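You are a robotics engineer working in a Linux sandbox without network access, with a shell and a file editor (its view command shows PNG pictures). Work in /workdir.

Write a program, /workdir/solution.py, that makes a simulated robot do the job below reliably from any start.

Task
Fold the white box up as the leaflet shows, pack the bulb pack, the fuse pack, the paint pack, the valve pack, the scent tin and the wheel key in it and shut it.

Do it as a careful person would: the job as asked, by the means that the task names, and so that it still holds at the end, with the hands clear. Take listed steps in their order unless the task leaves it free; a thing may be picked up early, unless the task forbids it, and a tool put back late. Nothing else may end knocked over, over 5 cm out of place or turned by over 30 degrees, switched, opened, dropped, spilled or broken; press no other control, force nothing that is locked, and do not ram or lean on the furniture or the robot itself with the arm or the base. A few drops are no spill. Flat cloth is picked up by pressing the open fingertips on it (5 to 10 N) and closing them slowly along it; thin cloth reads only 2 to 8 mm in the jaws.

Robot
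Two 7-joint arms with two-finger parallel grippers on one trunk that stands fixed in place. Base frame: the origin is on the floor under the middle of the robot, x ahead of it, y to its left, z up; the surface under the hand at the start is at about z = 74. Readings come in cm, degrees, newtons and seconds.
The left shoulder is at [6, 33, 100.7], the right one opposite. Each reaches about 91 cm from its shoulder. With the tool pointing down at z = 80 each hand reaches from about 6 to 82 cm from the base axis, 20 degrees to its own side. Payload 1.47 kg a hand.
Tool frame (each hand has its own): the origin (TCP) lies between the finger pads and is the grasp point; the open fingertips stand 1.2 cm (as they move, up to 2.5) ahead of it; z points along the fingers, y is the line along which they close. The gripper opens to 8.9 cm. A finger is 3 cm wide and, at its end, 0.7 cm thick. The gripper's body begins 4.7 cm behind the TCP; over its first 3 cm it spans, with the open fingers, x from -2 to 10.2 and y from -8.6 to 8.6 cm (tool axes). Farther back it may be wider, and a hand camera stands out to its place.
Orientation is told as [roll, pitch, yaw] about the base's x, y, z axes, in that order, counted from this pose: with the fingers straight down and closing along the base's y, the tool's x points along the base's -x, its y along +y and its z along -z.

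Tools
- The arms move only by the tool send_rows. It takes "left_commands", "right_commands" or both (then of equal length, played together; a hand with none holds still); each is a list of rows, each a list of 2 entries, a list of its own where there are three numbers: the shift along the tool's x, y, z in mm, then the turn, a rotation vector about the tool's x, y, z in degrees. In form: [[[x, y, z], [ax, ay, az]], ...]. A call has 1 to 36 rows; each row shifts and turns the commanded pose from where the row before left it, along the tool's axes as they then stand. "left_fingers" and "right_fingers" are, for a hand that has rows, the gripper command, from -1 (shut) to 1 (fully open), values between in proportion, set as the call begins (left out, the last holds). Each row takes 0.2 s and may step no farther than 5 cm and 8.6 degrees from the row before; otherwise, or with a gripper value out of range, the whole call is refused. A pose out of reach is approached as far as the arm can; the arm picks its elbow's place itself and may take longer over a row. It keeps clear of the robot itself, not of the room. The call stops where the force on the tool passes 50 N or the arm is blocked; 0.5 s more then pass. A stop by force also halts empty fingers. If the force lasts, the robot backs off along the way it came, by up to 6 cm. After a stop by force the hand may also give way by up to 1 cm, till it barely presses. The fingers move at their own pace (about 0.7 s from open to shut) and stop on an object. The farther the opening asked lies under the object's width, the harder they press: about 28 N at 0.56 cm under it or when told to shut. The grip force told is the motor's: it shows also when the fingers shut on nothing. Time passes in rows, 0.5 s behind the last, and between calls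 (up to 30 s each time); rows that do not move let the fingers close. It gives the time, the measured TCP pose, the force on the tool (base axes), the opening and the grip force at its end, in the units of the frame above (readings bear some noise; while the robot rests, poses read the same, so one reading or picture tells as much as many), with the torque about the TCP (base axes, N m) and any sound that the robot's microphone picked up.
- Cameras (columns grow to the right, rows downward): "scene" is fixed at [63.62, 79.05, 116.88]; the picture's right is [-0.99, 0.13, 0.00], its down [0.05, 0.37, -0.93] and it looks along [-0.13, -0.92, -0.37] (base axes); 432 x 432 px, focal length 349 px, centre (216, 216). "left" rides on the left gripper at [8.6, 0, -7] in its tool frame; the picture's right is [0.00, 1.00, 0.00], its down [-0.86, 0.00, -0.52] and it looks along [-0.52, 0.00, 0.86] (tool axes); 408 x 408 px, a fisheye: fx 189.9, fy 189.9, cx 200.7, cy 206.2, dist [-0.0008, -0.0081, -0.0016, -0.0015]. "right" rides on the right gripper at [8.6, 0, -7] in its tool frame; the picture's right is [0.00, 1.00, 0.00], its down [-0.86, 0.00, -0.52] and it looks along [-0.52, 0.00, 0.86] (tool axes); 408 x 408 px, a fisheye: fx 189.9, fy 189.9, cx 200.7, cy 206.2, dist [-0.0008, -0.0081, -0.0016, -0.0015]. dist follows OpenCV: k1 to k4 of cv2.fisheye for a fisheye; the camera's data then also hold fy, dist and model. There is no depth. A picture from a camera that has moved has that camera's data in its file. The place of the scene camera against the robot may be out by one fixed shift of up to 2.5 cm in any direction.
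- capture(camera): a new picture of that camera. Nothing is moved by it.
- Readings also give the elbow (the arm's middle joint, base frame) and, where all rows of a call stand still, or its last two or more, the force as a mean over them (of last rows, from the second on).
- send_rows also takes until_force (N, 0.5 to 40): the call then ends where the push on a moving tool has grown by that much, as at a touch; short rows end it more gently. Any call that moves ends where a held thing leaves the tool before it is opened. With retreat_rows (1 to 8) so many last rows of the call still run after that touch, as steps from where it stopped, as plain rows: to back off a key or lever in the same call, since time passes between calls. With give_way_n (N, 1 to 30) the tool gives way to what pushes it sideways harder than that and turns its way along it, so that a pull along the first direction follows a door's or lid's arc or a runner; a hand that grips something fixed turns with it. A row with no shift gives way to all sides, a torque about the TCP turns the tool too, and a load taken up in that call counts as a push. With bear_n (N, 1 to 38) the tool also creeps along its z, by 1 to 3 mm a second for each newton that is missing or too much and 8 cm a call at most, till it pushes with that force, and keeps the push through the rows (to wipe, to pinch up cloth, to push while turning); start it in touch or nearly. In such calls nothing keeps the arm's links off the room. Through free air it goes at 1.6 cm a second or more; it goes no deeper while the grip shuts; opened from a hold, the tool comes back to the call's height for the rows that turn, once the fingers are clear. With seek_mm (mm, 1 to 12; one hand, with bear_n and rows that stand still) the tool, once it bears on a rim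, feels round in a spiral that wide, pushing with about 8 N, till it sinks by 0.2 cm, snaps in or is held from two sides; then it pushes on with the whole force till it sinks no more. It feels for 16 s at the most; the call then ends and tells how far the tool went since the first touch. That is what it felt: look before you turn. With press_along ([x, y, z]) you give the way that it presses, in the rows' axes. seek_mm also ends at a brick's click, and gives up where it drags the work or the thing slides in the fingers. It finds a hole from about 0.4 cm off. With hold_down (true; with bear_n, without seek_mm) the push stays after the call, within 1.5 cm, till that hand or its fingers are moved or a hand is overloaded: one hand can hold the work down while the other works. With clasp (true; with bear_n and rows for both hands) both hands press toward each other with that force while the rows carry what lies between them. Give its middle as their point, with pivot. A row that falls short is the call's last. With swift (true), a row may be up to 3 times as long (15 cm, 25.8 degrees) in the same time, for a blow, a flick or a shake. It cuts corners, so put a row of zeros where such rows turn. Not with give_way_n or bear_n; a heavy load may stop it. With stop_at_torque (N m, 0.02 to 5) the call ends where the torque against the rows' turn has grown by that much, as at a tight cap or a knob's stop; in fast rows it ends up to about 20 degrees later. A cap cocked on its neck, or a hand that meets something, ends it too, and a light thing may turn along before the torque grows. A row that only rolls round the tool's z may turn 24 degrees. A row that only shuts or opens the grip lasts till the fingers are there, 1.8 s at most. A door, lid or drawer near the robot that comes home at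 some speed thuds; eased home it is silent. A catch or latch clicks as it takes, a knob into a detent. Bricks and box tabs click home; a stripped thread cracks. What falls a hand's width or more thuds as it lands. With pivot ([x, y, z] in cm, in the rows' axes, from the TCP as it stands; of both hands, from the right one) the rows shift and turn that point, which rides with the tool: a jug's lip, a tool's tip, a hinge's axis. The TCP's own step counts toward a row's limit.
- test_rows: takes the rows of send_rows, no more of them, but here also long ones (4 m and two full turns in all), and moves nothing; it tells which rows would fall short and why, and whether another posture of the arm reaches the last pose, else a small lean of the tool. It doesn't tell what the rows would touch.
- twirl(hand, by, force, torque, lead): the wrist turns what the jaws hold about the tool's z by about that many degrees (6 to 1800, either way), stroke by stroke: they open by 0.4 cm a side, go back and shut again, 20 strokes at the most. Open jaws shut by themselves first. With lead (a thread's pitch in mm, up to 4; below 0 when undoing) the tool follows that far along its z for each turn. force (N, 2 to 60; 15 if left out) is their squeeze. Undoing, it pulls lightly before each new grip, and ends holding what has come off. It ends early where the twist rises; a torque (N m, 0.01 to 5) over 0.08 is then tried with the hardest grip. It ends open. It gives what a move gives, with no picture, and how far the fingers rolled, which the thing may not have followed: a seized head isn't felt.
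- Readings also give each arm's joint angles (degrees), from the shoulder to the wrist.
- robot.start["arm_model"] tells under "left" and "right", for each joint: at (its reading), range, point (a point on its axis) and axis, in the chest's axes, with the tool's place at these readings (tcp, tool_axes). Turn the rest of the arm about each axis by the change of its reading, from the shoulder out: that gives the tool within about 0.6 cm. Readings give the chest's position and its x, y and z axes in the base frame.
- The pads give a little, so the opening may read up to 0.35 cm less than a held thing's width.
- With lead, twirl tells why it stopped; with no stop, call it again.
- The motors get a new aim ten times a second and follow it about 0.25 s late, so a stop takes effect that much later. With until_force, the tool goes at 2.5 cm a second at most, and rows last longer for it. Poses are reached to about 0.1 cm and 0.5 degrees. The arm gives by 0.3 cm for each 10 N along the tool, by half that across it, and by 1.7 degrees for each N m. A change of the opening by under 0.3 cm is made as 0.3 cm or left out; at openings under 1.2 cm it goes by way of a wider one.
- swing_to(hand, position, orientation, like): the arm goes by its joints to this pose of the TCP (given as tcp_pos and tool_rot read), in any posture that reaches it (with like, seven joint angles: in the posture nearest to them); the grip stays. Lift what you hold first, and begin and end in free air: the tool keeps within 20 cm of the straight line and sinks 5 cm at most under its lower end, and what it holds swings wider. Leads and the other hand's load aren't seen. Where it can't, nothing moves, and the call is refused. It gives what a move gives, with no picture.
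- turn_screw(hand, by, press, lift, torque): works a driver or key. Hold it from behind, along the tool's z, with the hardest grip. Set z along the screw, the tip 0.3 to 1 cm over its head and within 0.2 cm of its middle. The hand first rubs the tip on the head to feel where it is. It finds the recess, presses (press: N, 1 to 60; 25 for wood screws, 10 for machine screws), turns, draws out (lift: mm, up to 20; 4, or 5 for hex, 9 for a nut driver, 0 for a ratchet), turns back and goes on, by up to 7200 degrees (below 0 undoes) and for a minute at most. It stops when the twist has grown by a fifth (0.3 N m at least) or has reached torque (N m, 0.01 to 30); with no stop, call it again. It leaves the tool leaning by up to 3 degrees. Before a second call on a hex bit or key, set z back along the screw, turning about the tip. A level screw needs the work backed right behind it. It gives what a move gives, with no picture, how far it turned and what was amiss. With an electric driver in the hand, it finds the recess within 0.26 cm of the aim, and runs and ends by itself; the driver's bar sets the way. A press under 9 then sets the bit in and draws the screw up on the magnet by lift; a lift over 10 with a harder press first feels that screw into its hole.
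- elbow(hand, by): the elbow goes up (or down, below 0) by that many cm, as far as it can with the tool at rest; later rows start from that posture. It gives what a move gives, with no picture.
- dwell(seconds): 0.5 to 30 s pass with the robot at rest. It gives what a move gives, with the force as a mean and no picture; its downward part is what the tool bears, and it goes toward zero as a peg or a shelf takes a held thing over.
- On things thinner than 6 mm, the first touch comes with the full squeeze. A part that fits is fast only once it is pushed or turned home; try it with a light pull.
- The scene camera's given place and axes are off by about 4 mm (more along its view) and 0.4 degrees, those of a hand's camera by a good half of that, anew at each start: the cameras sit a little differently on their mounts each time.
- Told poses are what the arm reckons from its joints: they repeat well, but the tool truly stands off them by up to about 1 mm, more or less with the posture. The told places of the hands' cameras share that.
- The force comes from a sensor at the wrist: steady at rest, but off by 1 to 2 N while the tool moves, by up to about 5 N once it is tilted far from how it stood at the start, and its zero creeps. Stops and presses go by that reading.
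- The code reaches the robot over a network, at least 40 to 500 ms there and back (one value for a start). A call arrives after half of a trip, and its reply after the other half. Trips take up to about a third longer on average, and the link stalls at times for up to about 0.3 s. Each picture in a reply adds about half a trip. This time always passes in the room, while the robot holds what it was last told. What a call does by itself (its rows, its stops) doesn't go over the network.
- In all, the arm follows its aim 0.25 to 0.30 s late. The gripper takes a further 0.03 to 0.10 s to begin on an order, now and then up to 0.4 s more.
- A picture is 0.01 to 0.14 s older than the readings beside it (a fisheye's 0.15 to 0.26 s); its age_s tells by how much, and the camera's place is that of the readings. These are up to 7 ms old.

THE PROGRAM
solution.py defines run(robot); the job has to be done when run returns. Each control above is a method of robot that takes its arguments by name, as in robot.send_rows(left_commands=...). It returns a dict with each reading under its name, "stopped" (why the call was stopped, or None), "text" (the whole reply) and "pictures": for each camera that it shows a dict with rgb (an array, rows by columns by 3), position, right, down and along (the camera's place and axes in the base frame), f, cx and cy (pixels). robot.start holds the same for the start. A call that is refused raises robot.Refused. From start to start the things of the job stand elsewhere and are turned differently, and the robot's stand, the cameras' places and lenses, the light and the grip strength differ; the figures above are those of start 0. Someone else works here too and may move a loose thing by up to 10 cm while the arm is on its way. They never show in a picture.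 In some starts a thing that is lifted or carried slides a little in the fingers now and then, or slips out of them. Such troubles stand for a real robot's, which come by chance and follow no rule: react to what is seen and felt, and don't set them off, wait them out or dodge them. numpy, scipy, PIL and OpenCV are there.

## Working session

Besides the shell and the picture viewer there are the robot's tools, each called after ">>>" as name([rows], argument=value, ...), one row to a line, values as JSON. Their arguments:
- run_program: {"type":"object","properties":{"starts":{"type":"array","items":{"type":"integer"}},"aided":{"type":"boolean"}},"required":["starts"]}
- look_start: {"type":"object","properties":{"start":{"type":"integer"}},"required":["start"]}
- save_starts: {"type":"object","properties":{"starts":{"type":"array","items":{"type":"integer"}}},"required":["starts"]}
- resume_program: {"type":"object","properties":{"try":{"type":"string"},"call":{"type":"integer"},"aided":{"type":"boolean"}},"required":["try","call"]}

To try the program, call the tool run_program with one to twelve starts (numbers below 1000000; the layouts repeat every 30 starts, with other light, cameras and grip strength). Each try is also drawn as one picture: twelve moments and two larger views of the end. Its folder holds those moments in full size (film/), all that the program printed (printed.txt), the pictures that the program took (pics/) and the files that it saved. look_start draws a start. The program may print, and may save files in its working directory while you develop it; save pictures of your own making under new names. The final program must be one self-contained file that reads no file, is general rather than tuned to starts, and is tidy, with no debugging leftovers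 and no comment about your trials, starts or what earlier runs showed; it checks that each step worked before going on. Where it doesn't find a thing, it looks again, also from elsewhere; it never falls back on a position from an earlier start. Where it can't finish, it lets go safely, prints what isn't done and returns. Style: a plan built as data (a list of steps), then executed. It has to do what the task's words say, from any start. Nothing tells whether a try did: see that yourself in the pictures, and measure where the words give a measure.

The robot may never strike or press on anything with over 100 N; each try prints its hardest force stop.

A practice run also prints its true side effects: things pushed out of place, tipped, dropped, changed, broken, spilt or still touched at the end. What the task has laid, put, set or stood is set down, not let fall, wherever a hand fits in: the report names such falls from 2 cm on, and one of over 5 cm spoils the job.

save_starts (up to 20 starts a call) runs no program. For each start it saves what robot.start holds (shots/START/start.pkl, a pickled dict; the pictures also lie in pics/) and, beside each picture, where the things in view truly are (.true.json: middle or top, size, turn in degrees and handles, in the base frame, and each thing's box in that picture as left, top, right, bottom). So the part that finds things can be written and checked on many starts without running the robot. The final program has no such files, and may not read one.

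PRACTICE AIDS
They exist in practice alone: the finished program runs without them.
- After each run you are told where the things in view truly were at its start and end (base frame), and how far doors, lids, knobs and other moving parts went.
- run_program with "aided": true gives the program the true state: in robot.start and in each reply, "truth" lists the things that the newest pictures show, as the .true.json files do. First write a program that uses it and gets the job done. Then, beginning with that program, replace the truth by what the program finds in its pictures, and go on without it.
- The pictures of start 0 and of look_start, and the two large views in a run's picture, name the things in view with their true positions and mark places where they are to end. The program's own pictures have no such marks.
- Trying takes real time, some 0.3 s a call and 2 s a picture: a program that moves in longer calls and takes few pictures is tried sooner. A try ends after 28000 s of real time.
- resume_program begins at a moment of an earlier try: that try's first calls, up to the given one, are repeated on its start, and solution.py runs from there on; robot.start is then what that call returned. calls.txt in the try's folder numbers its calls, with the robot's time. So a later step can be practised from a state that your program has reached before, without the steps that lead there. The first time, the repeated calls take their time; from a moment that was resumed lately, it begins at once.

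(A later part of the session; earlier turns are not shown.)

```bash
cd /workdir && ls && wc -l src/*.py && cat src/a_geometry.py src/b_box.py
```

```text
build.py
camlib.py
dev.py
dev_collect.py
dev_tail.py
e1.py
e2.py
e3.py
e4.py
e5.py
e6.py
f1.py
f2.py
f3.py
f4.py
f5.py
f6.py
f7.py
layouts.pkl
layouts.py
lib.py
lk.py
mont.py
pics
runs
shots
solution.py
src
start0
steps.py
t.py
tmp
vt.py
   74 src/a_geometry.py
  117 src/b_box.py
  200 src/c_vision.py
  105 src/d_things.py
  165 src/e_rig.py
  131 src/f_look.py
  380 src/g_fold.py
  187 src/h_pack.py
  114 src/i_plan.py
 1473 total
"""Fold the white mailer box, pack the six things in it and shut it.

The flat blank is laid along the table's edge so that a finger gets under its panels. One hand holds
it down while the other folds each panel past square, because the creases spring back. The hand
cameras measure the box and its folds after every step. Lengths are in cm, angles in degrees.
"""
from collections import namedtuple
from contextlib import suppress
from functools import partial
from itertools import product

import cv2
import numpy as np
from scipy.ndimage import map_coordinates
from scipy.optimize import least_squares, minimize
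from scipy.spatial.transform import Rotation

X, Y, Z = np.eye(3)
TABLE = 74.0
SIGN = {'left': 1, 'right': -1}


class Trouble(Exception):
    """A step went wrong; it may be tried again after a new look."""


# ---------------------------------------------------------------- geometry

def vec(*values):
    return np.array(values, float)


def norm(v):
    return float(np.linalg.norm(v))


def unit(v):
    return v / (np.linalg.norm(v, axis=-1, keepdims=True) + 1e-12)


def cos(angle):
    return np.cos(np.radians(angle))


def sin(angle):
    return np.sin(np.radians(angle))


def wrap(angle, period=360):
    return (angle + period / 2) % period - period / 2


def heading(angle):
    return vec(cos(angle), sin(angle), 0)


def bearing(v):
    return float(np.degrees(np.arctan2(v[1], v[0])))


def spin(rotvec):
    return Rotation.from_rotvec(np.radians(rotvec)).as_matrix()


def turn(a, b):
    """Rotation vector from orientation a to orientation b, in the axes of a."""
    return np.degrees(Rotation.from_matrix(a.T @ b).as_rotvec())


def tool(camera=0, toward=0, lean=0):
    """Fingers down with the camera on the given bearing, the wrist then leant toward another bearing."""
    x = heading(camera)
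    return spin(heading(toward + 90) * lean) @ np.c_[x, np.cross(-Z, x), -Z]


# ---------------------------------------------------------------- the box
# Box axes: origin on the table under the middle of the base, a away from the robot, v toward the lid.

CARD, HALF = 0.3, 0.15                         # the card's thickness, and half of it
SIDE, FRONT, BACK = 10.16, -8.16, 8.16         # where the creases lie on the flat blank
TOP, INNER, LID, WING, FLAP, EAR = -12.97, -13.62, 12.97, 9.7, 28.27, 7.83
WALL, TUCK = 4.8, 3.9                          # width of a wall, and of a wing or the flap
Panel = namedtuple('Panel', 'parent hinge out outline')
ENDS = {'far': 1, 'near': -1}


def blank_panels():
    def across(parent, v, out, half):
        return Panel(parent, vec(0, v, HALF), out, half + [(-a, w) for a, w in half[::-1]])

    panels = {
        'base': across(None, 0, Y, [(SIDE, FRONT), (SIDE, BACK)]),
        'front wall': across('base', FRONT, -Y, [(SIDE, TOP), (SIDE, FRONT)]),
        'wall top': across('front wall', TOP, -Y, [(9.95, INNER), (9.95, TOP)]),
        'inner wall': across('wall top', INNER, -Y, [(3.7, -18.2), (4.0, -18.5), (7.2, -18.5), (7.5, -18.2),
                                                     (9.55, -18.2), (9.85, INNER)]),
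        'back wall': across('base', BACK, Y, [(10.0, BACK), (10.0, LID)]),
        'lid': across('back wall', LID, Y, [(WING, LID), (WING, FLAP)]),
        'flap': across('lid', FLAP, Y, [(9.1, FLAP), (8.0, 32.2)]),
    }
    for end, s in ENDS.items():
        for name, parent, hinge, out, outline in (
            ('side', 'base', (SIDE, 0), X, [(SIDE, -EAR), (14.95, -EAR), (14.95, EAR), (SIDE, EAR)]),
            ('front ear', end + ' side', (0, -EAR), -Y,
             [(10.45, -13.7), (13.85, -13.7), (14.8, -11.8), (14.8, -EAR), (10.45, -EAR)]),
            ('back ear', end + ' side', (0, EAR), Y,
             [(10.45, EAR), (14.8, EAR), (14.8, 11.3), (13.8, 13.25), (10.45, 13.25)]),
            ('wing', 'lid', (WING, 0), X,
             [(WING, 13.5), (11.1, 14.2), (12.1, 15.2), (13.6, 18), (13.6, 26), (WING, 27.5)]),
        ):
            flip = vec(s, 1, 1)
            panels[f'{end} {name}'] = Panel(parent, vec(*hinge, HALF) * flip, out * flip,
                                            [(s * a, v) for a, v in outline[::s]])
    return panels


PANELS = blank_panels()
NAMES = list(PANELS)
LIMITS = {'front wall': 100, 'back wall': 100, 'lid': 100}          # how far a panel can be found folded


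def family(name):
    """A panel and all that hang on it."""
    return [name] + [m for child, p in PANELS.items() if p.parent == name for m in family(child)]


def outline_points():
    """Rows of: panel, crease that the point lies on (or -1), point, way along the edge, way out."""
    rows = []
    for i, name in enumerate(NAMES):
        corners = np.array([(a, v, HALF) for a, v in PANELS[name].outline])
        for p, q in zip(corners, np.roll(corners, -1, 0)):
            along, n = unit(q - p), int(norm(q - p) / 0.6)
            for point in (p + (q - p) * (k + 0.5) / n for k in range(n)):
                crease = -1
                for j, (other, panel) in enumerate(PANELS.items()):
                    joined = other == name or panel.parent == name
                    inside = cv2.pointPolygonTest(np.float32(panel.outline), tuple(point[:2]), True) > -0.02
                    if j and joined and inside and abs((point - panel.hinge) @ panel.out) < 0.02:
                        crease = j
                rows.append([i, crease, *point, *along, *np.cross(along, Z)])
    table = np.array(rows)
    return table[:, 0].astype(int), table[:, 1].astype(int), table[:, 2:5], table[:, 5:8], table[:, 8:]


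OWNER, CREASE, POINT, ALONG, OUTWARD = outline_points()


class Box:
    """Where the box lies, which way its lid points and how far each panel is folded."""

    def __init__(self, x, y, lid, folds=None):
        self.centre, self.lid = vec(x, y, TABLE), lid
        self.folds = dict(folds or dict.fromkeys(NAMES, 0.0))
        self.side = 1 if sin(lid) > 0 else -1
        self.axes = np.c_[self.side * heading(lid - 90), heading(lid), Z]
        self.rear, self.fore = ('left', 'right')[::self.side]      # the hands on the lid's and the front's side

    def moved(self, dx=0.0, dy=0.0, dturn=0.0, folds=None):
        return Box(self.centre[0] + dx, self.centre[1] + dy, self.lid + dturn, {**self.folds, **(folds or {})})

    def world(self, point):
        return self.centre + np.asarray(point, float) @ self.axes.T

    def local(self, point):
        return (point - self.centre) @ self.axes

    def at(self, point, rot, spot):
        """The hand's pose that puts a spot of the tool on a point; point and rot are in box axes."""
        return self.world(vec(*point) - rot @ vec(*spot)), self.axes @ rot @ np.diag([1.0, self.side, 1.0])

    def spot_of(self, pose, spot):
        return self.local(pose[0] + pose[1] @ (vec(*spot) * vec(1, self.side, 1)))

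    def frames(self):
        """For each panel, the rotation and the shift that take the flat blank's points to the base frame."""
        bends = spin([np.cross(p.out, Z) * self.folds[name] for name, p in PANELS.items()])
        placed = {None: (self.axes, self.centre)}
        for (name, panel), bend in zip(PANELS.items(), bends):
            rot, shift = placed[panel.parent]
            placed[name] = rot @ bend, shift + rot @ (panel.hinge - bend @ panel.hinge)
        return np.array([placed[n][0] for n in NAMES]), np.array([placed[n][1] for n in NAMES])

    def top(self):
        """The height of the highest panel above the table."""
        return max(corners[:, 2].max() for corners in self.corners()) - TABLE

    def corners(self):
        return [np.array([(a, v, HALF) for a, v in p.outline]) @ rot.T + shift
                for p, rot, shift in zip(PANELS.values(), *self.frames())]
```

```bash
cd /workdir && cat src/c_vision.py src/d_things.py
```

```text
# ---------------------------------------------------------------- pictures

WOOD = vec(144, 112, 75)
GLARE = 0.3                                    # pixels by which white card looks larger than it is
CELL = 0.5                                     # the map of the table top
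MAP_X, MAP_Y = np.arange(20, 110, CELL), np.arange(-80, 80, CELL)
MAP = np.stack([*np.meshgrid(MAP_X, MAP_Y, indexing='ij'), np.full((len(MAP_X), len(MAP_Y)), TABLE)], -1)


def cells(points):
    """Map column and row of points, as OpenCV draws them."""
    return np.stack([points[..., 1] - MAP_Y[0], points[..., 0] - MAP_X[0]], -1) / CELL


def pick(image, uv, order=1):
    return map_coordinates(image, [uv[..., 1], uv[..., 0]], order=order, mode='constant')


class Shot:
    """A picture from a hand's camera, with what is needed to measure in it."""

    def __init__(self, hand, picture, gap, mount):
        self.hand = hand
        self.told = vec(*picture['position']), np.array([picture[k] for k in ('right', 'down', 'along')], float)
        self.focal = vec(picture['f'], picture.get('fy', picture['f']))
        self.middle = vec(picture['cx'], picture['cy']) - 0.5
        self.lens = np.r_[np.asarray(picture.get('dist', np.zeros(4)), float)[::-1], 1.0]
        self.remount(mount)
        self.rgb = cv2.GaussianBlur(np.asarray(picture['rgb'], np.float32), (0, 0), 0.6)
        red, green, blue = np.moveaxis(self.rgb, -1, 0)
        self.light = np.log(green + 20)
        self.warmth = (red - blue) / (red + blue + 20)
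        rows, columns = np.indices(red.shape)
        off = (np.stack([columns, rows], -1) - self.middle) / self.focal * 190
        fingers = np.abs(np.abs(off[..., 0]) - 8.4 * gap) < 22 + 1.5 * gap + np.clip(off[..., 1] - 50, 0, 50) * 1.7
        hand_itself = (off[..., 1] > 100) | (fingers & (off[..., 1] > 12))
        self.usable = ((np.hypot(off[..., 0], off[..., 1]) < 196) & ~hand_itself).astype(np.float32)
        warm = (self.usable > 0) & (self.warmth > 0.17) & (self.warmth < 0.45) & (red > 1.1 * green)
        tone = np.log(self.rgb + 8)
        tone -= np.median(tone[warm], 0) if warm.sum() > 3000 else np.log(WOOD + 8)
        self.bright = tone[..., 1]             # brightness, redness and blueness beside the wood's
        self.red, self.blue = tone[..., 0] - self.bright, tone[..., 2] - self.bright
        self.wood = (np.abs(self.blue + 0.02) < 0.2) & (np.abs(self.red + 0.55 * self.blue) < 0.12)

    def remount(self, mount):
        """Correct the told place of the camera by a shift and a turn in its own axes."""
        self.eye, self.axes = self.told[0] + mount[:3] @ self.told[1], spin(mount[3:]) @ self.told[1]

    def project(self, points):
        q = (points - self.eye) @ self.axes.T
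        r = np.hypot(q[..., 0], q[..., 1]) + 1e-9
        angle = np.minimum(np.arctan2(r, q[..., 2]), 1.4)
        return self.middle + self.focal * q[..., :2] * (angle * np.polyval(self.lens, angle ** 2) / r)[..., None]

    def on_plane(self, uv, z):
        flat = (np.asarray(uv, float) - self.middle) / self.focal
        angle = radius = np.minimum(np.linalg.norm(flat, axis=-1, keepdims=True), 1.2)
        for _ in range(4):
            angle = radius / np.polyval(self.lens, angle ** 2)
        ray = np.concatenate([unit(flat) * np.sin(angle), np.cos(angle)], -1) @ self.axes
        return self.eye + ray * (z - self.eye[2]) / np.minimum(ray[..., 2:], -1e-3)

    def from_above(self):
        """Maps of the table's plane: where it shows bare wood, and where something white."""
        uv = self.project(MAP)
        seen = pick(self.usable, uv, 0) > 0
        wood, blue, bright = (pick(np.float32(image), uv) for image in (self.wood, self.blue, self.bright))
        return seen & (wood > 0.5), seen & (blue > 0.22) & (blue < 0.55) & (bright > 0.1)

    def edge_strength(self, uv, normal, offsets):
        """How much each place along the normals looks like the edge of a piece of card, from 0 to 1."""
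        places = uv[:, None] + normal[:, None] * offsets[:, None]
        step = normal[:, None] * 0.9
        light, warmth = (pick(image, places + step) - pick(image, places - step)
                         for image in (self.light, self.warmth))
        raw = np.maximum(0.6 * np.abs(light) + 1.5 * np.where((warmth > 0) | (light > 0), warmth, 0), 0)
        return raw / (raw + 0.15)


# ---------------------------------------------------------------- finding the box

def outline_in(shot, box, wanted=None):
    """The outline points that a picture shows: their numbers, which face is seen, pixels and normals."""
    rots, shifts = box.frames()
    index = np.arange(len(OWNER)) if wanted is None else np.flatnonzero(np.isin(OWNER, wanted))
    rot = rots[OWNER[index]]
    point, along, outward = (np.einsum('nij,nj->ni', rot, v[index]) for v in (POINT, ALONG, OUTWARD))
    point += shifts[OWNER[index]]
    face = np.sign(np.sum((shot.eye - point) * rot[:, :, 2], 1))
    point += HALF * face[:, None] * rot[:, :, 2]
    uv = shot.project(point)
    folded = vec(*(box.folds[n] for n in NAMES))[CREASE[index]] > 40
    shown = (pick(shot.usable, uv, 0) > 0) & ((CREASE[index] < 0) | (folded & (face < 0)))
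    for i, panel in enumerate(PANELS.values()):
        start, eye = (point - shifts[i]) @ rots[i], (shot.eye - shifts[i]) @ rots[i]
        share = (HALF - start[:, 2]) / (eye[2] - start[:, 2] + 1e-9)
        crossing = (start + share[:, None] * (eye - start))[:, :2]
        corners = cv2.convexHull(np.float32(panel.outline))[:, 0]
        sides = np.roll(corners, -1, 0) - corners
        inside = np.all((crossing[:, None] - corners) * unit(sides[:, ::-1] * (-1, 1)) @ vec(1, 1) > -0.1, 1)
        shown &= ~(inside & (share > 0.005) & (share < 1) & (OWNER[index] != i))
    run = shot.project(point + 0.2 * along) - uv
    shown &= np.linalg.norm(run, axis=1) > 0.3
    normal = unit(run[:, ::-1] * (1, -1))
    normal *= np.where(np.sum(normal * (shot.project(point + 0.2 * outward) - uv), 1) < 0, -1, 1)[:, None]
    return index[shown], face[shown], uv[shown], normal[shown]


def edge_matches(shot, box, reach):
    """For each outline point in view, the likeliest edge within reach (pixels) and its strength."""
    index, face, uv, normal = outline_in(shot, box)
    offsets = np.linspace(-reach, reach, int(8 * reach) + 1)
    strength = shot.edge_strength(uv, normal, offsets)
    best = np.argmax(strength * (1 - 0.25 * (offsets / reach) ** 2), 1)
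    return index, face, uv + normal * (offsets[best, None] - GLARE), normal, strength[np.arange(len(best)), best]


def agreement(shots, box, reach=1.5):
    """The share of the outline in view that has an edge under it."""
    strength = np.concatenate([edge_matches(shot, box, reach)[4] for shot in shots])
    return float(np.sum(strength > 0.45) / (len(strength) + 10))


def fit_box(shots, box, free=(), mounts=None, reaches=(6, 3, 2)):
    """Lay the outline on the pictures' edges. Named folds and the cameras' mounts may be fitted too."""
    hands = sorted(mounts or ())
    slack = np.r_[[10, 10, 30], np.full(len(free), 8.0), np.tile([0.2] * 3 + [0.25] * 3, len(hands))]

    def trial(change):
        for shot in shots if hands else ():
            shot.remount(mounts[shot.hand] + change[3 + len(free):].reshape(-1, 6)[hands.index(shot.hand)])
        return box.moved(*change[:3], {n: box.folds[n] + d for n, d in zip(free, change[3:])})

    def misfit(change, matches):
        rots, shifts = trial(change).frames()
        parts = []
        for shot, (index, face, target, normal, strength) in zip(shots, matches):
            point = np.einsum('nij,nj->ni', rots[OWNER[index]], POINT[index] + np.outer(face, Z) * HALF)
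            error = np.sum((shot.project(point + shifts[OWNER[index]]) - target) * normal, 1)
            parts.append(np.sign(error) * np.sqrt(np.log1p(error ** 2)) * np.clip(3 * strength - 1, 0, 1))
        return np.concatenate(parts + [change / slack])

    change = np.zeros(len(slack))
    for reach in reaches:
        matches = [edge_matches(shot, trial(change), reach) for shot in shots]
        change = least_squares(misfit, change, args=(matches,), x_scale=slack, max_nfev=15).x
    box = trial(change)
    for hand, delta in zip(hands, change[3 + len(free):].reshape(-1, 6)):
        mounts[hand] = mounts[hand] + delta
    return box


def read_folds(shots, box, names):
    """The box with one fold, or two in a row, set to the angles that fit the pictures best."""
    wanted = [NAMES.index(n) for n in family(names[0])]

    def score(angles, blur):
        trial, total = box.moved(folds=dict(zip(names, angles))), 0.0
        for shot in shots:
            index, _, uv, normal = outline_in(shot, trial, wanted)
            strength = shot.edge_strength(uv, normal, np.arange(-blur, blur + 0.1, 0.6)).max(1)
            total += np.sum(strength[CREASE[index] != wanted[0]] - 0.3)
        return total

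    step, blur = (2.0, 0.6) if len(names) == 1 else (6.0, 1.8)
    best = max(product(*(np.arange(0, LIMITS.get(n, 125), step) for n in names)), key=lambda t: score(t, blur))
    best = max(product(*(t + np.arange(-4, 5) for t in best)), key=lambda t: score(t, 0.6))
    return box.moved(folds=dict(zip(names, best)))


def search_box(shot, box, turns, edge):
    """Find the box anywhere on the table by its white shape, trying it turned by each of the angles."""
    bare, white = shot.from_above()
    pad = 70
    evidence = np.pad((np.float32(white) - np.float32(bare)) * (MAP[..., 0] > edge), pad)
    found = []
    for angle in turns:
        trial, shape = box.moved(dturn=angle), np.zeros((2 * pad + 1, 2 * pad + 1), np.uint8)
        for corners in trial.corners():
            rise = np.minimum((corners[:, 2:] - TABLE) / (shot.eye[2] - TABLE), 0.6)
            shadow = shot.eye + (corners - shot.eye) / (1 - rise)
            cv2.fillPoly(shape, [np.int32(np.round(cells(shadow) - cells(box.centre) + pad))], 1)
        template = 2 * np.float32(shape) - cv2.dilate(shape, np.ones((11, 11), np.uint8))
        _, best, _, (column, row) = cv2.minMaxLoc(cv2.matchTemplate(evidence, template, cv2.TM_CCORR))
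        found.append((best, angle, MAP[row, column] - box.centre))
    _, angle, shift = max(found, key=lambda f: f[0])
    return box.moved(shift[0], shift[1], angle)


def table_edge(shots):
    """The x of the table's near edge, from pictures taken above the table; None if they don't show it."""
    xs, starts = np.arange(20, 60, 0.1), []
    for shot in shots:
        uv = shot.project(np.stack(np.broadcast_arrays(xs, shot.eye[1] + np.arange(-24, 25)[:, None], TABLE), -1))
        seen, wood = (np.uint8(pick(np.float32(image), uv) > 0.5) for image in (shot.usable, shot.wood))
        wood = cv2.morphologyEx(wood & seen, cv2.MORPH_OPEN, np.ones((1, 21), np.uint8))
        starts += [xs[i] for row, i in enumerate(np.argmax(wood, 1)) if i > 10 and seen[row, i - 10]]
    agreeing = [x for x in starts if sum(abs(x - other) < 0.3 for other in starts) >= 10]
    return float(np.median([x for x in agreeing if x < min(agreeing) + 1])) if agreeing else None


# ---------------------------------------------------------------- finding the things to pack

def black_metal(shot):
    core = (shot.bright < -0.5) & (np.hypot(shot.red + 0.2, shot.blue - 0.33) < 0.22)
    return (cv2.dilate(np.uint8(core), np.ones((3, 3), np.uint8)) > 0) & (shot.blue < 0.55) & (shot.red > -0.42)


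Kind = namedtuple('Kind', 'size round colour share', defaults=[0.17])     # share: of it that shows its colour
KINDS = {
    'bulb pack': Kind((6.2, 3.8, 3.4), False, lambda s: (s.red > 0.22) & (s.blue < -0.55 * s.red - 0.1)),
    'fuse pack': Kind((5.2, 4.0, 2.0), False, lambda s: (s.red < -0.42) & (s.blue < 0.25)),
    'paint pack': Kind((8.4, 2.7, 2.7), False, lambda s: (s.red > 0.33) & (s.blue > -0.3 * s.red)),
    'valve pack': Kind((7.0, 3.6, 2.2), False, lambda s: (s.blue > 0.56) & (s.red < -0.3)),
    'scent tin': Kind((5.2, 5.2, 2.7), True, lambda s: (np.abs(s.red + 0.1) < 0.25) & (s.bright > -0.2)
                      & (s.red + 0.55 * s.blue < -0.16) & (s.blue < 0.1)),
    'wheel key': Kind((2.8, 2.8, 3.6), True, black_metal, 0.6),
}
Thing = namedtuple('Thing', 'name foot yaw size merit')        # size: along yaw, across it, upright
CIRCLE = np.array([heading(angle)[:2] for angle in range(0, 360, 20)])


def solid(thing):
    """Points whose hull is the thing."""
    if KINDS[thing.name].round:
        rings = ((0.5, 0), (0.5, 0.6), (0.4, 1)) if thing.name == 'wheel key' else ((0.5, 0), (0.5, 1))
        points = [(*(radius * way), z) for radius, z in rings for way in CIRCLE]
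    else:
        points = [(x, y, z) for x in (-0.5, 0.5) for y in (-0.5, 0.5) for z in (0, 1)]
    return thing.foot + (np.array(points) * thing.size) @ spin(Z * thing.yaw).T


def stances(name):
    """The sizes with which a thing can lie on the table, the usual one first."""
    a, b, c = KINDS[name].size
    return [(a, b, c)] if KINDS[name].round else list(dict.fromkeys([(a, b, c), (a, c, b), (b, c, a)]))


def depth_in(shot, thing, pixels):
    """How far each pixel lies inside the thing's silhouette."""
    hull = cv2.convexHull(np.float32(shot.project(solid(thing))))[:, 0]
    inward = unit((np.roll(hull, -1, 0) - hull)[:, ::-1] * (-1, 1))
    return (pixels @ inward.T - np.sum(hull * inward, 1)).min(1)


def fit_thing(shot, name, own, known, seed, boxed):
    """The pose near a pixel in which the thing's silhouette covers its own colour and no bare wood."""
    length, _, height = KINDS[name].size
    floor = TABLE + boxed * CARD
    place = shot.on_plane(seed, floor + height / 2)
    scale = shot.focal[0] / norm(place - shot.eye)
    near = known & (np.hypot(*(np.indices(own.shape) - seed[::-1, None, None])) < (length + 1.5) * scale)
    pixels, own, bright = np.argwhere(near)[:, ::-1], own[near], shot.bright[near]
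    wood = shot.wood[near] & ~own & (not boxed)
    if wood.any():
        wood &= bright < np.percentile(bright[wood], 80) + 0.22
    evidence = own - 0.1 if boxed else np.select([own, wood, bright > -0.6], [1.0, -0.8, 0.7], 0.2)
    clear = 1.0 * ~own if boxed else np.select([own, wood, bright > 0.25], [0.0, 1.0, 0.7], 0.0)

    def thing_at(p, size):
        return Thing(name, vec(p[0], p[1], floor), 20 * p[2], size, 0)

    def cost(p, size):
        return -evidence @ np.clip(depth_in(shot, thing_at(p, size), pixels) / 3 + 0.7, 0, 1)

    starts = [vec(place[0] + dx, place[1] + dy, yaw) for dx in (-1.5, 0, 1.5) for dy in (-1.5, 0, 1.5)
              for yaw in ((0,) if KINDS[name].round else np.arange(0, 9, 1.5))]
    fits = []
    for rank, size in enumerate(stances(name)):
        start = min(starts, key=lambda p: cost(p, size))
        best = minimize(cost, start, (size,), 'Nelder-Mead', options={
            'initial_simplex': start + 0.7 * np.eye(4, 3), 'xatol': 0.02, 'fatol': 1, 'maxfev': 120})
        fits.append((best.fun * (0.88 if rank else 1), thing_at(best.x, size)))
    thing = min(fits, key=lambda fit: fit[0])[1]
    depth = depth_in(shot, thing, pixels)
    inside, around = depth > 0.5, (depth < -2) & (depth > -3 - 0.4 * scale)
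    area = cv2.contourArea(cv2.convexHull(np.float32(shot.project(solid(thing)))))
    if inside.sum() < 0.5 * area or not around.any() or shot.usable[near][inside].mean() < 0.95:
        return None
    coloured = min(1, own[inside].mean() / KINDS[name].share)
    return thing._replace(merit=(1 - wood[inside].mean()) ** 2 * clear[around].mean() * coloured)


def find_thing(shots, name, edge, allowed, boxed=False):
    """The best match for the named thing in the pictures, at a place that allowed(point) accepts."""
    found = []
    for shot in shots:
        known = shot.on_plane(np.moveaxis(np.indices(shot.usable.shape)[::-1], 0, -1), TABLE)[..., 0] > edge + 0.4
        own = KINDS[name].colour(shot) & (shot.usable > 0) & known
        count, labels = cv2.connectedComponents(cv2.dilate(np.uint8(own), np.ones((7, 7), np.uint8)))
        for label in range(1, count):
            pixels = np.argwhere((labels == label) & own)[:, ::-1]
            place = shot.on_plane(pixels.mean(0), TABLE + 2)
            sight = shot.eye - place
            area = len(pixels) * (norm(sight) / shot.focal[0]) ** 2
            if 1.2 < area < 70 and sight[2] > 0.62 * norm(sight) and allowed(place):
                found.append(fit_thing(shot, name, own, known, pixels.mean(0), boxed))
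    found = [thing for thing in found if thing and thing.merit > 0.55 and allowed(thing.foot)]
    return max(found, key=lambda thing: thing.merit, default=None)


def distance_to(points, place):
    """How far a place lies outside the hull of some points, seen from above; below 0 inside."""
    return -cv2.pointPolygonTest(cv2.convexHull(np.float32(points[:, :2])), (float(place[0]), float(place[1])), True)
```

```bash
cd /workdir && cat src/e_rig.py src/f_look.py
```

```text
# ---------------------------------------------------------------- moving the arms

DOWN = np.diag([-1.0, 1.0, -1.0])
REACH = 2.48                                   # of the shut fingertips, ahead of the TCP
TIP = (0, 0, REACH)                            # spots on the shut fingertips, in tool axes
CAMERA_EDGE, BACK_EDGE = (1.48, 0, REACH), (-1.48, 0, REACH)
REAR_FACE, FORE_FACE = (0, -0.52, REACH), (0, 0.52, REACH)


def shoulder(hand):
    return vec(6, 33 * SIGN[hand], 100.7)


def tip_ahead(gap):
    """How far the fingertips stand ahead of the TCP at this opening."""
    return np.sqrt(30.25 - (gap / 2 - 0.895) ** 2) - 2.95


def lowest_spot(rot):
    return (*(vec(1.48, 0.52) * np.clip(-20 * rot[2, :2], -1, 1)), REACH)


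def raised(pose, by):
    return pose[0] + Z * by, pose[1]


def wrist_angles(hand, pose):
    """A pose's lean as a rotation vector, and its camera's bearing counted from the wrist's stop."""
    point, rot = pose
    axis = np.cross(rot[:, 2], Z)
    lean = unit(axis) * np.degrees(np.arctan2(norm(axis), -rot[2, 2]))
    arm = bearing(point - 20 * rot[:, 2] - shoulder(hand))
    return lean, arm + wrap(bearing(spin(-lean) @ rot[:, 0]) - arm)


def leg(hand, start, end, step, angle):
    """Poses, one for each row, that lead straight from start to end."""
    (lean0, camera0), (lean1, camera1) = wrist_angles(hand, start), wrist_angles(hand, end)
    if norm(turn(start[1], end[1])) < 20:
        camera1 = camera0 + wrap(camera1 - camera0)
    rows = max(norm(end[0] - start[0]) / step, (norm(lean1 - lean0) + abs(camera1 - camera0)) / angle, 0.5)
    return [(start[0] + (end[0] - start[0]) * t,
             spin(lean0 + (lean1 - lean0) * t) @ tool(camera0 + (camera1 - camera0) * t))
            for t in np.linspace(0, 1, int(np.ceil(rows - 1e-6)) + 1)[1:]]


class Rig:
    """The two arms. A pose is the TCP's position and the tool's axes, in the base frame."""

    def __init__(self, robot):
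        self.robot, self.reading = robot, robot.start
        self.aim = {hand: self.pose(hand) for hand in SIGN}
        self.trail = {hand: [] for hand in SIGN}               # the way each hand came
        self.pushes = {}                                       # what the hands that hold something down press with
        self.mounts = {hand: np.zeros(6) for hand in SIGN}

    def pose(self, hand):
        rot = Rotation.from_euler('xyz', self.reading[hand + '_tool_rot'], degrees=True).as_matrix()
        return vec(*self.reading[hand + '_tcp_pos']), rot @ DOWN

    def force(self, hand):
        return vec(*self.reading[hand + '_contact_force'])

    def gap(self, hand):
        return self.reading[hand + '_finger_gap']

    def heard(self, sound):
        return any(line.startswith('heard') and sound in line for line in self.reading['text'].splitlines())

    def shot(self, hand):
        picture = self.robot.capture(camera=hand)['pictures'][hand]
        return Shot(hand, picture, self.gap(hand), self.mounts[hand])

    def wait(self, seconds):
        self.reading = self.robot.dwell(seconds=seconds)

    def play(self, paths, gap, touch):
        """One call. Returns whether the paths were followed to their ends."""
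        order = {} if touch is None else {'until_force': touch}
        for hand, path in paths.items():
            order[hand + '_commands'] = [[(10 * (q - p) @ rot).tolist(), turn(rot, then).tolist()]
                                         for (p, rot), (q, then) in zip([self.aim[hand]] + path, path)]
            if gap is not None:
                order[hand + '_fingers'] = float(np.clip(gap / 4.44 - 1, -1, 1))
        try:
            self.reading = self.robot.send_rows(**order)
        except self.robot.Refused as refusal:
            raise Trouble(f'a move was refused: {refusal}')
        text, stopped = self.reading['text'], self.reading['stopped']
        short = 'out of reach' in text or 'would meet' in text
        for hand, path in paths.items():
            self.aim[hand] = self.pose(hand) if stopped or short else path[-1]
            last = np.argmin([norm(p - self.aim[hand][0]) for p, _ in path]) if stopped or short else len(path)
            self.trail[hand] += path[:last]
            self.pushes.pop(hand, None)
        eased = [hand for hand, (newtons, zero) in self.pushes.items()
                 if stopped and (self.force(hand) - zero)[2] < newtons / 3]        # a stop takes both hands' push off
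        self.aim.update({hand: self.pose(hand) for hand in eased})
        if short:
            raise Trouble('a pose is out of reach')
        if stopped and 'left the tool' not in text and 'as much as was asked' not in text:
            raise Trouble(f'the arm was stopped: {stopped}')
        for hand in eased:
            self.bear(hand, *self.pushes[hand])
        return not stopped

    def move(self, ways, gap=None, step=4.0, angle=8.0, still=0, touch=None):
        """Take each hand through its poses. Returns False if a touch or a thing leaving the grip ended it."""
        paths = {}
        for hand, way in ways.items():
            paths[hand] = [self.aim[hand]]
            for pose in way or [self.aim[hand]]:
                paths[hand] += leg(hand, paths[hand][-1], pose, step, angle)
        count = max(map(len, paths.values())) + still
        paths = {hand: path + path[-1:] * (count - len(path)) for hand, path in paths.items()}
        return all(self.play({hand: path[i:i + 36] for hand, path in paths.items()}, gap, touch)
                   for i in range(1, count, 36))

    def go(self, hand, *way, **options):
        return self.move({hand: way}, **options)

    def over(self, hand, goal, height):
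        """The way to a pose that keeps the TCP at least this high above the table until it is over the goal."""
        return [raised(pose, max(0, TABLE + height - pose[0][2])) for pose in (self.aim[hand], goal)] + [goal]

    def bear(self, hand, newtons, zero):
        """Shift the aim of a touching hand till it presses straight down with this force."""
        for _ in range(4):
            excess = self.force(hand) - zero - Z * newtons
            if norm(excess) < 0.15 * newtons + 1:
                break
            point, rot = self.aim[hand]
            out = unit((point - shoulder(hand)) * (1, 1, 0))
            shift = excess * (0.035, 0.035, 0.05) + 0.02 * (out * excess[2] + Z * (out @ excess))
            self.go(hand, (point + shift, rot), step=0.5)
        self.pushes[hand] = newtons, zero

    def lift_off(self, *hands, by=8):
        """Take the push off straight upward, so that nothing is dragged along."""
        self.move({hand: [raised(self.pose(hand), 0.1), raised(self.pose(hand), by)] for hand in hands})

    def back_out(self, hand):
        """Leave the way the hand came, as far as the first place that is clear above."""
        if self.force(hand)[2] > 8:
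            return self.lift_off(hand)
        way = self.trail[hand][::-1]
        clear = [i for i, (point, _) in enumerate(way) if point[2] > TABLE + 10]
        self.go(hand, *way[:clear[0] + 1 if clear else None])

    def raise_elbows(self):
        """The elbows sink over many moves; left low, they bring the shoulders to their stops."""
        for hand in SIGN:
            if self.reading[hand + '_elbow'][2] < 122:
                with suppress(self.robot.Refused):
                    self.reading = self.robot.elbow(hand=hand, by=30)

    def unwind(self):
        """Turn both wrists away from their stops, and shut the fingers."""
        ways = {}
        for hand, (point, rot) in self.aim.items():
            sense = -SIGN[hand] * np.sign(self.reading[hand + '_joint angles'][-1])
            ways[hand] = [(point, spin(Z * sense * angle) @ rot) for angle in range(8, 65, 8)]
        self.move(ways, gap=0)


# ---------------------------------------------------------------- looking

CAMERA = (8.6, 0, -7)
ROLLED = dict.fromkeys(('front wall', 'wall top', 'inner wall', 'far side', 'near side', 'far front ear',
                        'near front ear'), 90.0)
VIEWS = ((48, 33, 10), (66, 33, 25), (48, 18, 10), (52, 50, 15), (66, 18, 25))     # camera x, |y|, lean


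class Job:
    """What is known of the scene so far."""

    def __init__(self, robot):
        self.rig = Rig(robot)
        self.edge = self.box = None
        self.bare = np.zeros(MAP.shape[:2], bool)              # where the table has been seen bare
        self.things = {}                                       # those that lie on the table
        self.packed = {}                                       # those that lie in the box
        self.marks = set()                                     # what was felt or heard to be done
        self.held = None                                       # the hand that carries a thing

    def clear_height(self):
        """A height of the TCP at which the fingers pass over everything."""
        return max(self.box.top() if self.box else 0, 8) + 6

    def on_table(self, point):
        outline = cv2.convexHull(np.int32(np.argwhere(self.bare)[:, ::-1]))
        return point[0] > self.edge and cv2.pointPolygonTest(outline, tuple(cells(point)), False) >= 0

    def note_bare(self, shots):
        for shot in shots:
            bare = np.uint8(shot.from_above()[0] & (MAP[..., 0] > self.edge))
            count, labels = cv2.connectedComponents(cv2.morphologyEx(bare, cv2.MORPH_OPEN, np.ones((3, 3), np.uint8)))
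            self.bare |= (labels > 0) & (np.bincount(labels.ravel())[labels] > 1500)

    def note_things(self, shots, names):
        """Look for these things on the table; the key last, since dark faces of the others resemble it."""
        found = {}
        for name in names:
            others = [t for n, t in {**self.things, **found}.items() if n != name and name == 'wheel key']
            thing = find_thing(shots, name, self.edge, lambda point: self.on_table(point) and all(
                distance_to(solid(other), point) > 1.2 for other in others))
            if thing:
                found[name] = thing
        self.things.update(found)
        return found


def camera_pose(point, rot):
    return vec(*point) - rot @ vec(*CAMERA), rot


def locate_box(job, shots, turns):
    """Search the whole table for the box as it is folded now."""
    prior = job.box or Box(0, 0, 90)
    fits = [fit_box(shots, search_box(shot, prior, turns, job.edge), reaches=(8, 4, 2)) for shot in shots]
    return max(fits, key=lambda box: agreement(shots, box))


def survey(job, attempt=0):
    """Look the table over from more and more places till the box and the loose things are found."""
    rig, shots = job.rig, []
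    wanted = [name for name in KINDS if name not in job.packed]
    job.things = {}
    for number, (x, y, lean) in enumerate(VIEWS):
        rot = tool(0, 180, lean)
        poses = {hand: camera_pose((x, sign * (y + 4 * attempt), TABLE + 38), rot) for hand, sign in SIGN.items()}
        rig.move({hand: rig.over(hand, pose, job.clear_height()) for hand, pose in poses.items()}, gap=0, still=2)
        new = [rig.shot(hand) for hand in SIGN]
        shots += new
        job.edge = job.edge or table_edge(new)
        if job.edge is None:
            continue
        job.note_bare(new)
        if job.box is None:
            box = locate_box(job, new, np.arange(0, 360, 5))
            job.box = box if agreement(new, box) > 0.55 else None
        if number and len(job.note_things(shots, wanted)) == len(wanted) and job.box:
            return


def surveyed(job, attempt=0):
    return job.box is not None and len(job.things) + len(job.packed) == len(KINDS)


def box_views(job, camera=0, spread=0):
    """Pictures from over the front and over the lid, with both hands clear of the box."""
    rig, box = job.rig, job.box
    front = (3, -2 - spread, 24) if 'locked' in job.marks else (4, -13 - spread, 33)
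    poses = {box.fore: box.at(front, tool(camera), CAMERA),
             box.rear: box.at((4, 27 + spread, 33), tool(-camera), CAMERA)}
    rig.move({hand: rig.over(hand, pose, job.clear_height()) for hand, pose in poses.items()}, gap=0, still=2)
    shots = [rig.shot(hand) for hand in poses]
    rig.raise_elbows()
    return shots


def measure_box(shots, box, chains):
    box = fit_box(shots, box, reaches=(10, 5, 3))
    for names in chains:
        box = read_folds(shots, box, names)
    bent = [name for name in NAMES if box.folds[name] > 8 and not (name in ROLLED and box.folds['inner wall'])]
    return fit_box(shots, box, bent, reaches=(4, 2, 2))


def look(job, chains=()):
    """Measure where the box is now, and read the named folds anew."""
    for camera, spread in ((0, 0), (25, 4), (-25, 0)):
        shots = box_views(job, camera, spread)
        box = measure_box(shots, job.box, chains)
        if agreement(shots, box) < 0.55:
            other = measure_box(shots, locate_box(job, shots, np.arange(-40, 41, 4)), chains)
            box = max(box, other, key=lambda b: agreement(shots, b))
        if agreement(shots, box) > 0.4:
            moved, job.box = norm(box.centre - job.box.centre), box
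            if moved < 5:
                return shots
    raise Trouble('the box is not to be made out')


def calibrate(job, attempt):
    """Find how the cameras sit on their mounts, from views of the flat blank with the wrists turned."""
    shots = box_views(job, 110, 8) + box_views(job)
    job.box = fit_box(shots, job.box, mounts=job.rig.mounts, reaches=(6, 3, 2, 2))
    if agreement(shots, job.box) > 0.6:
        job.marks.add('calibrated')
        edge = table_edge(shots[2:])
        job.edge = edge if edge and abs(edge - job.edge) < 1 else job.edge
    else:
        job.rig.mounts = {hand: np.zeros(6) for hand in SIGN}
```

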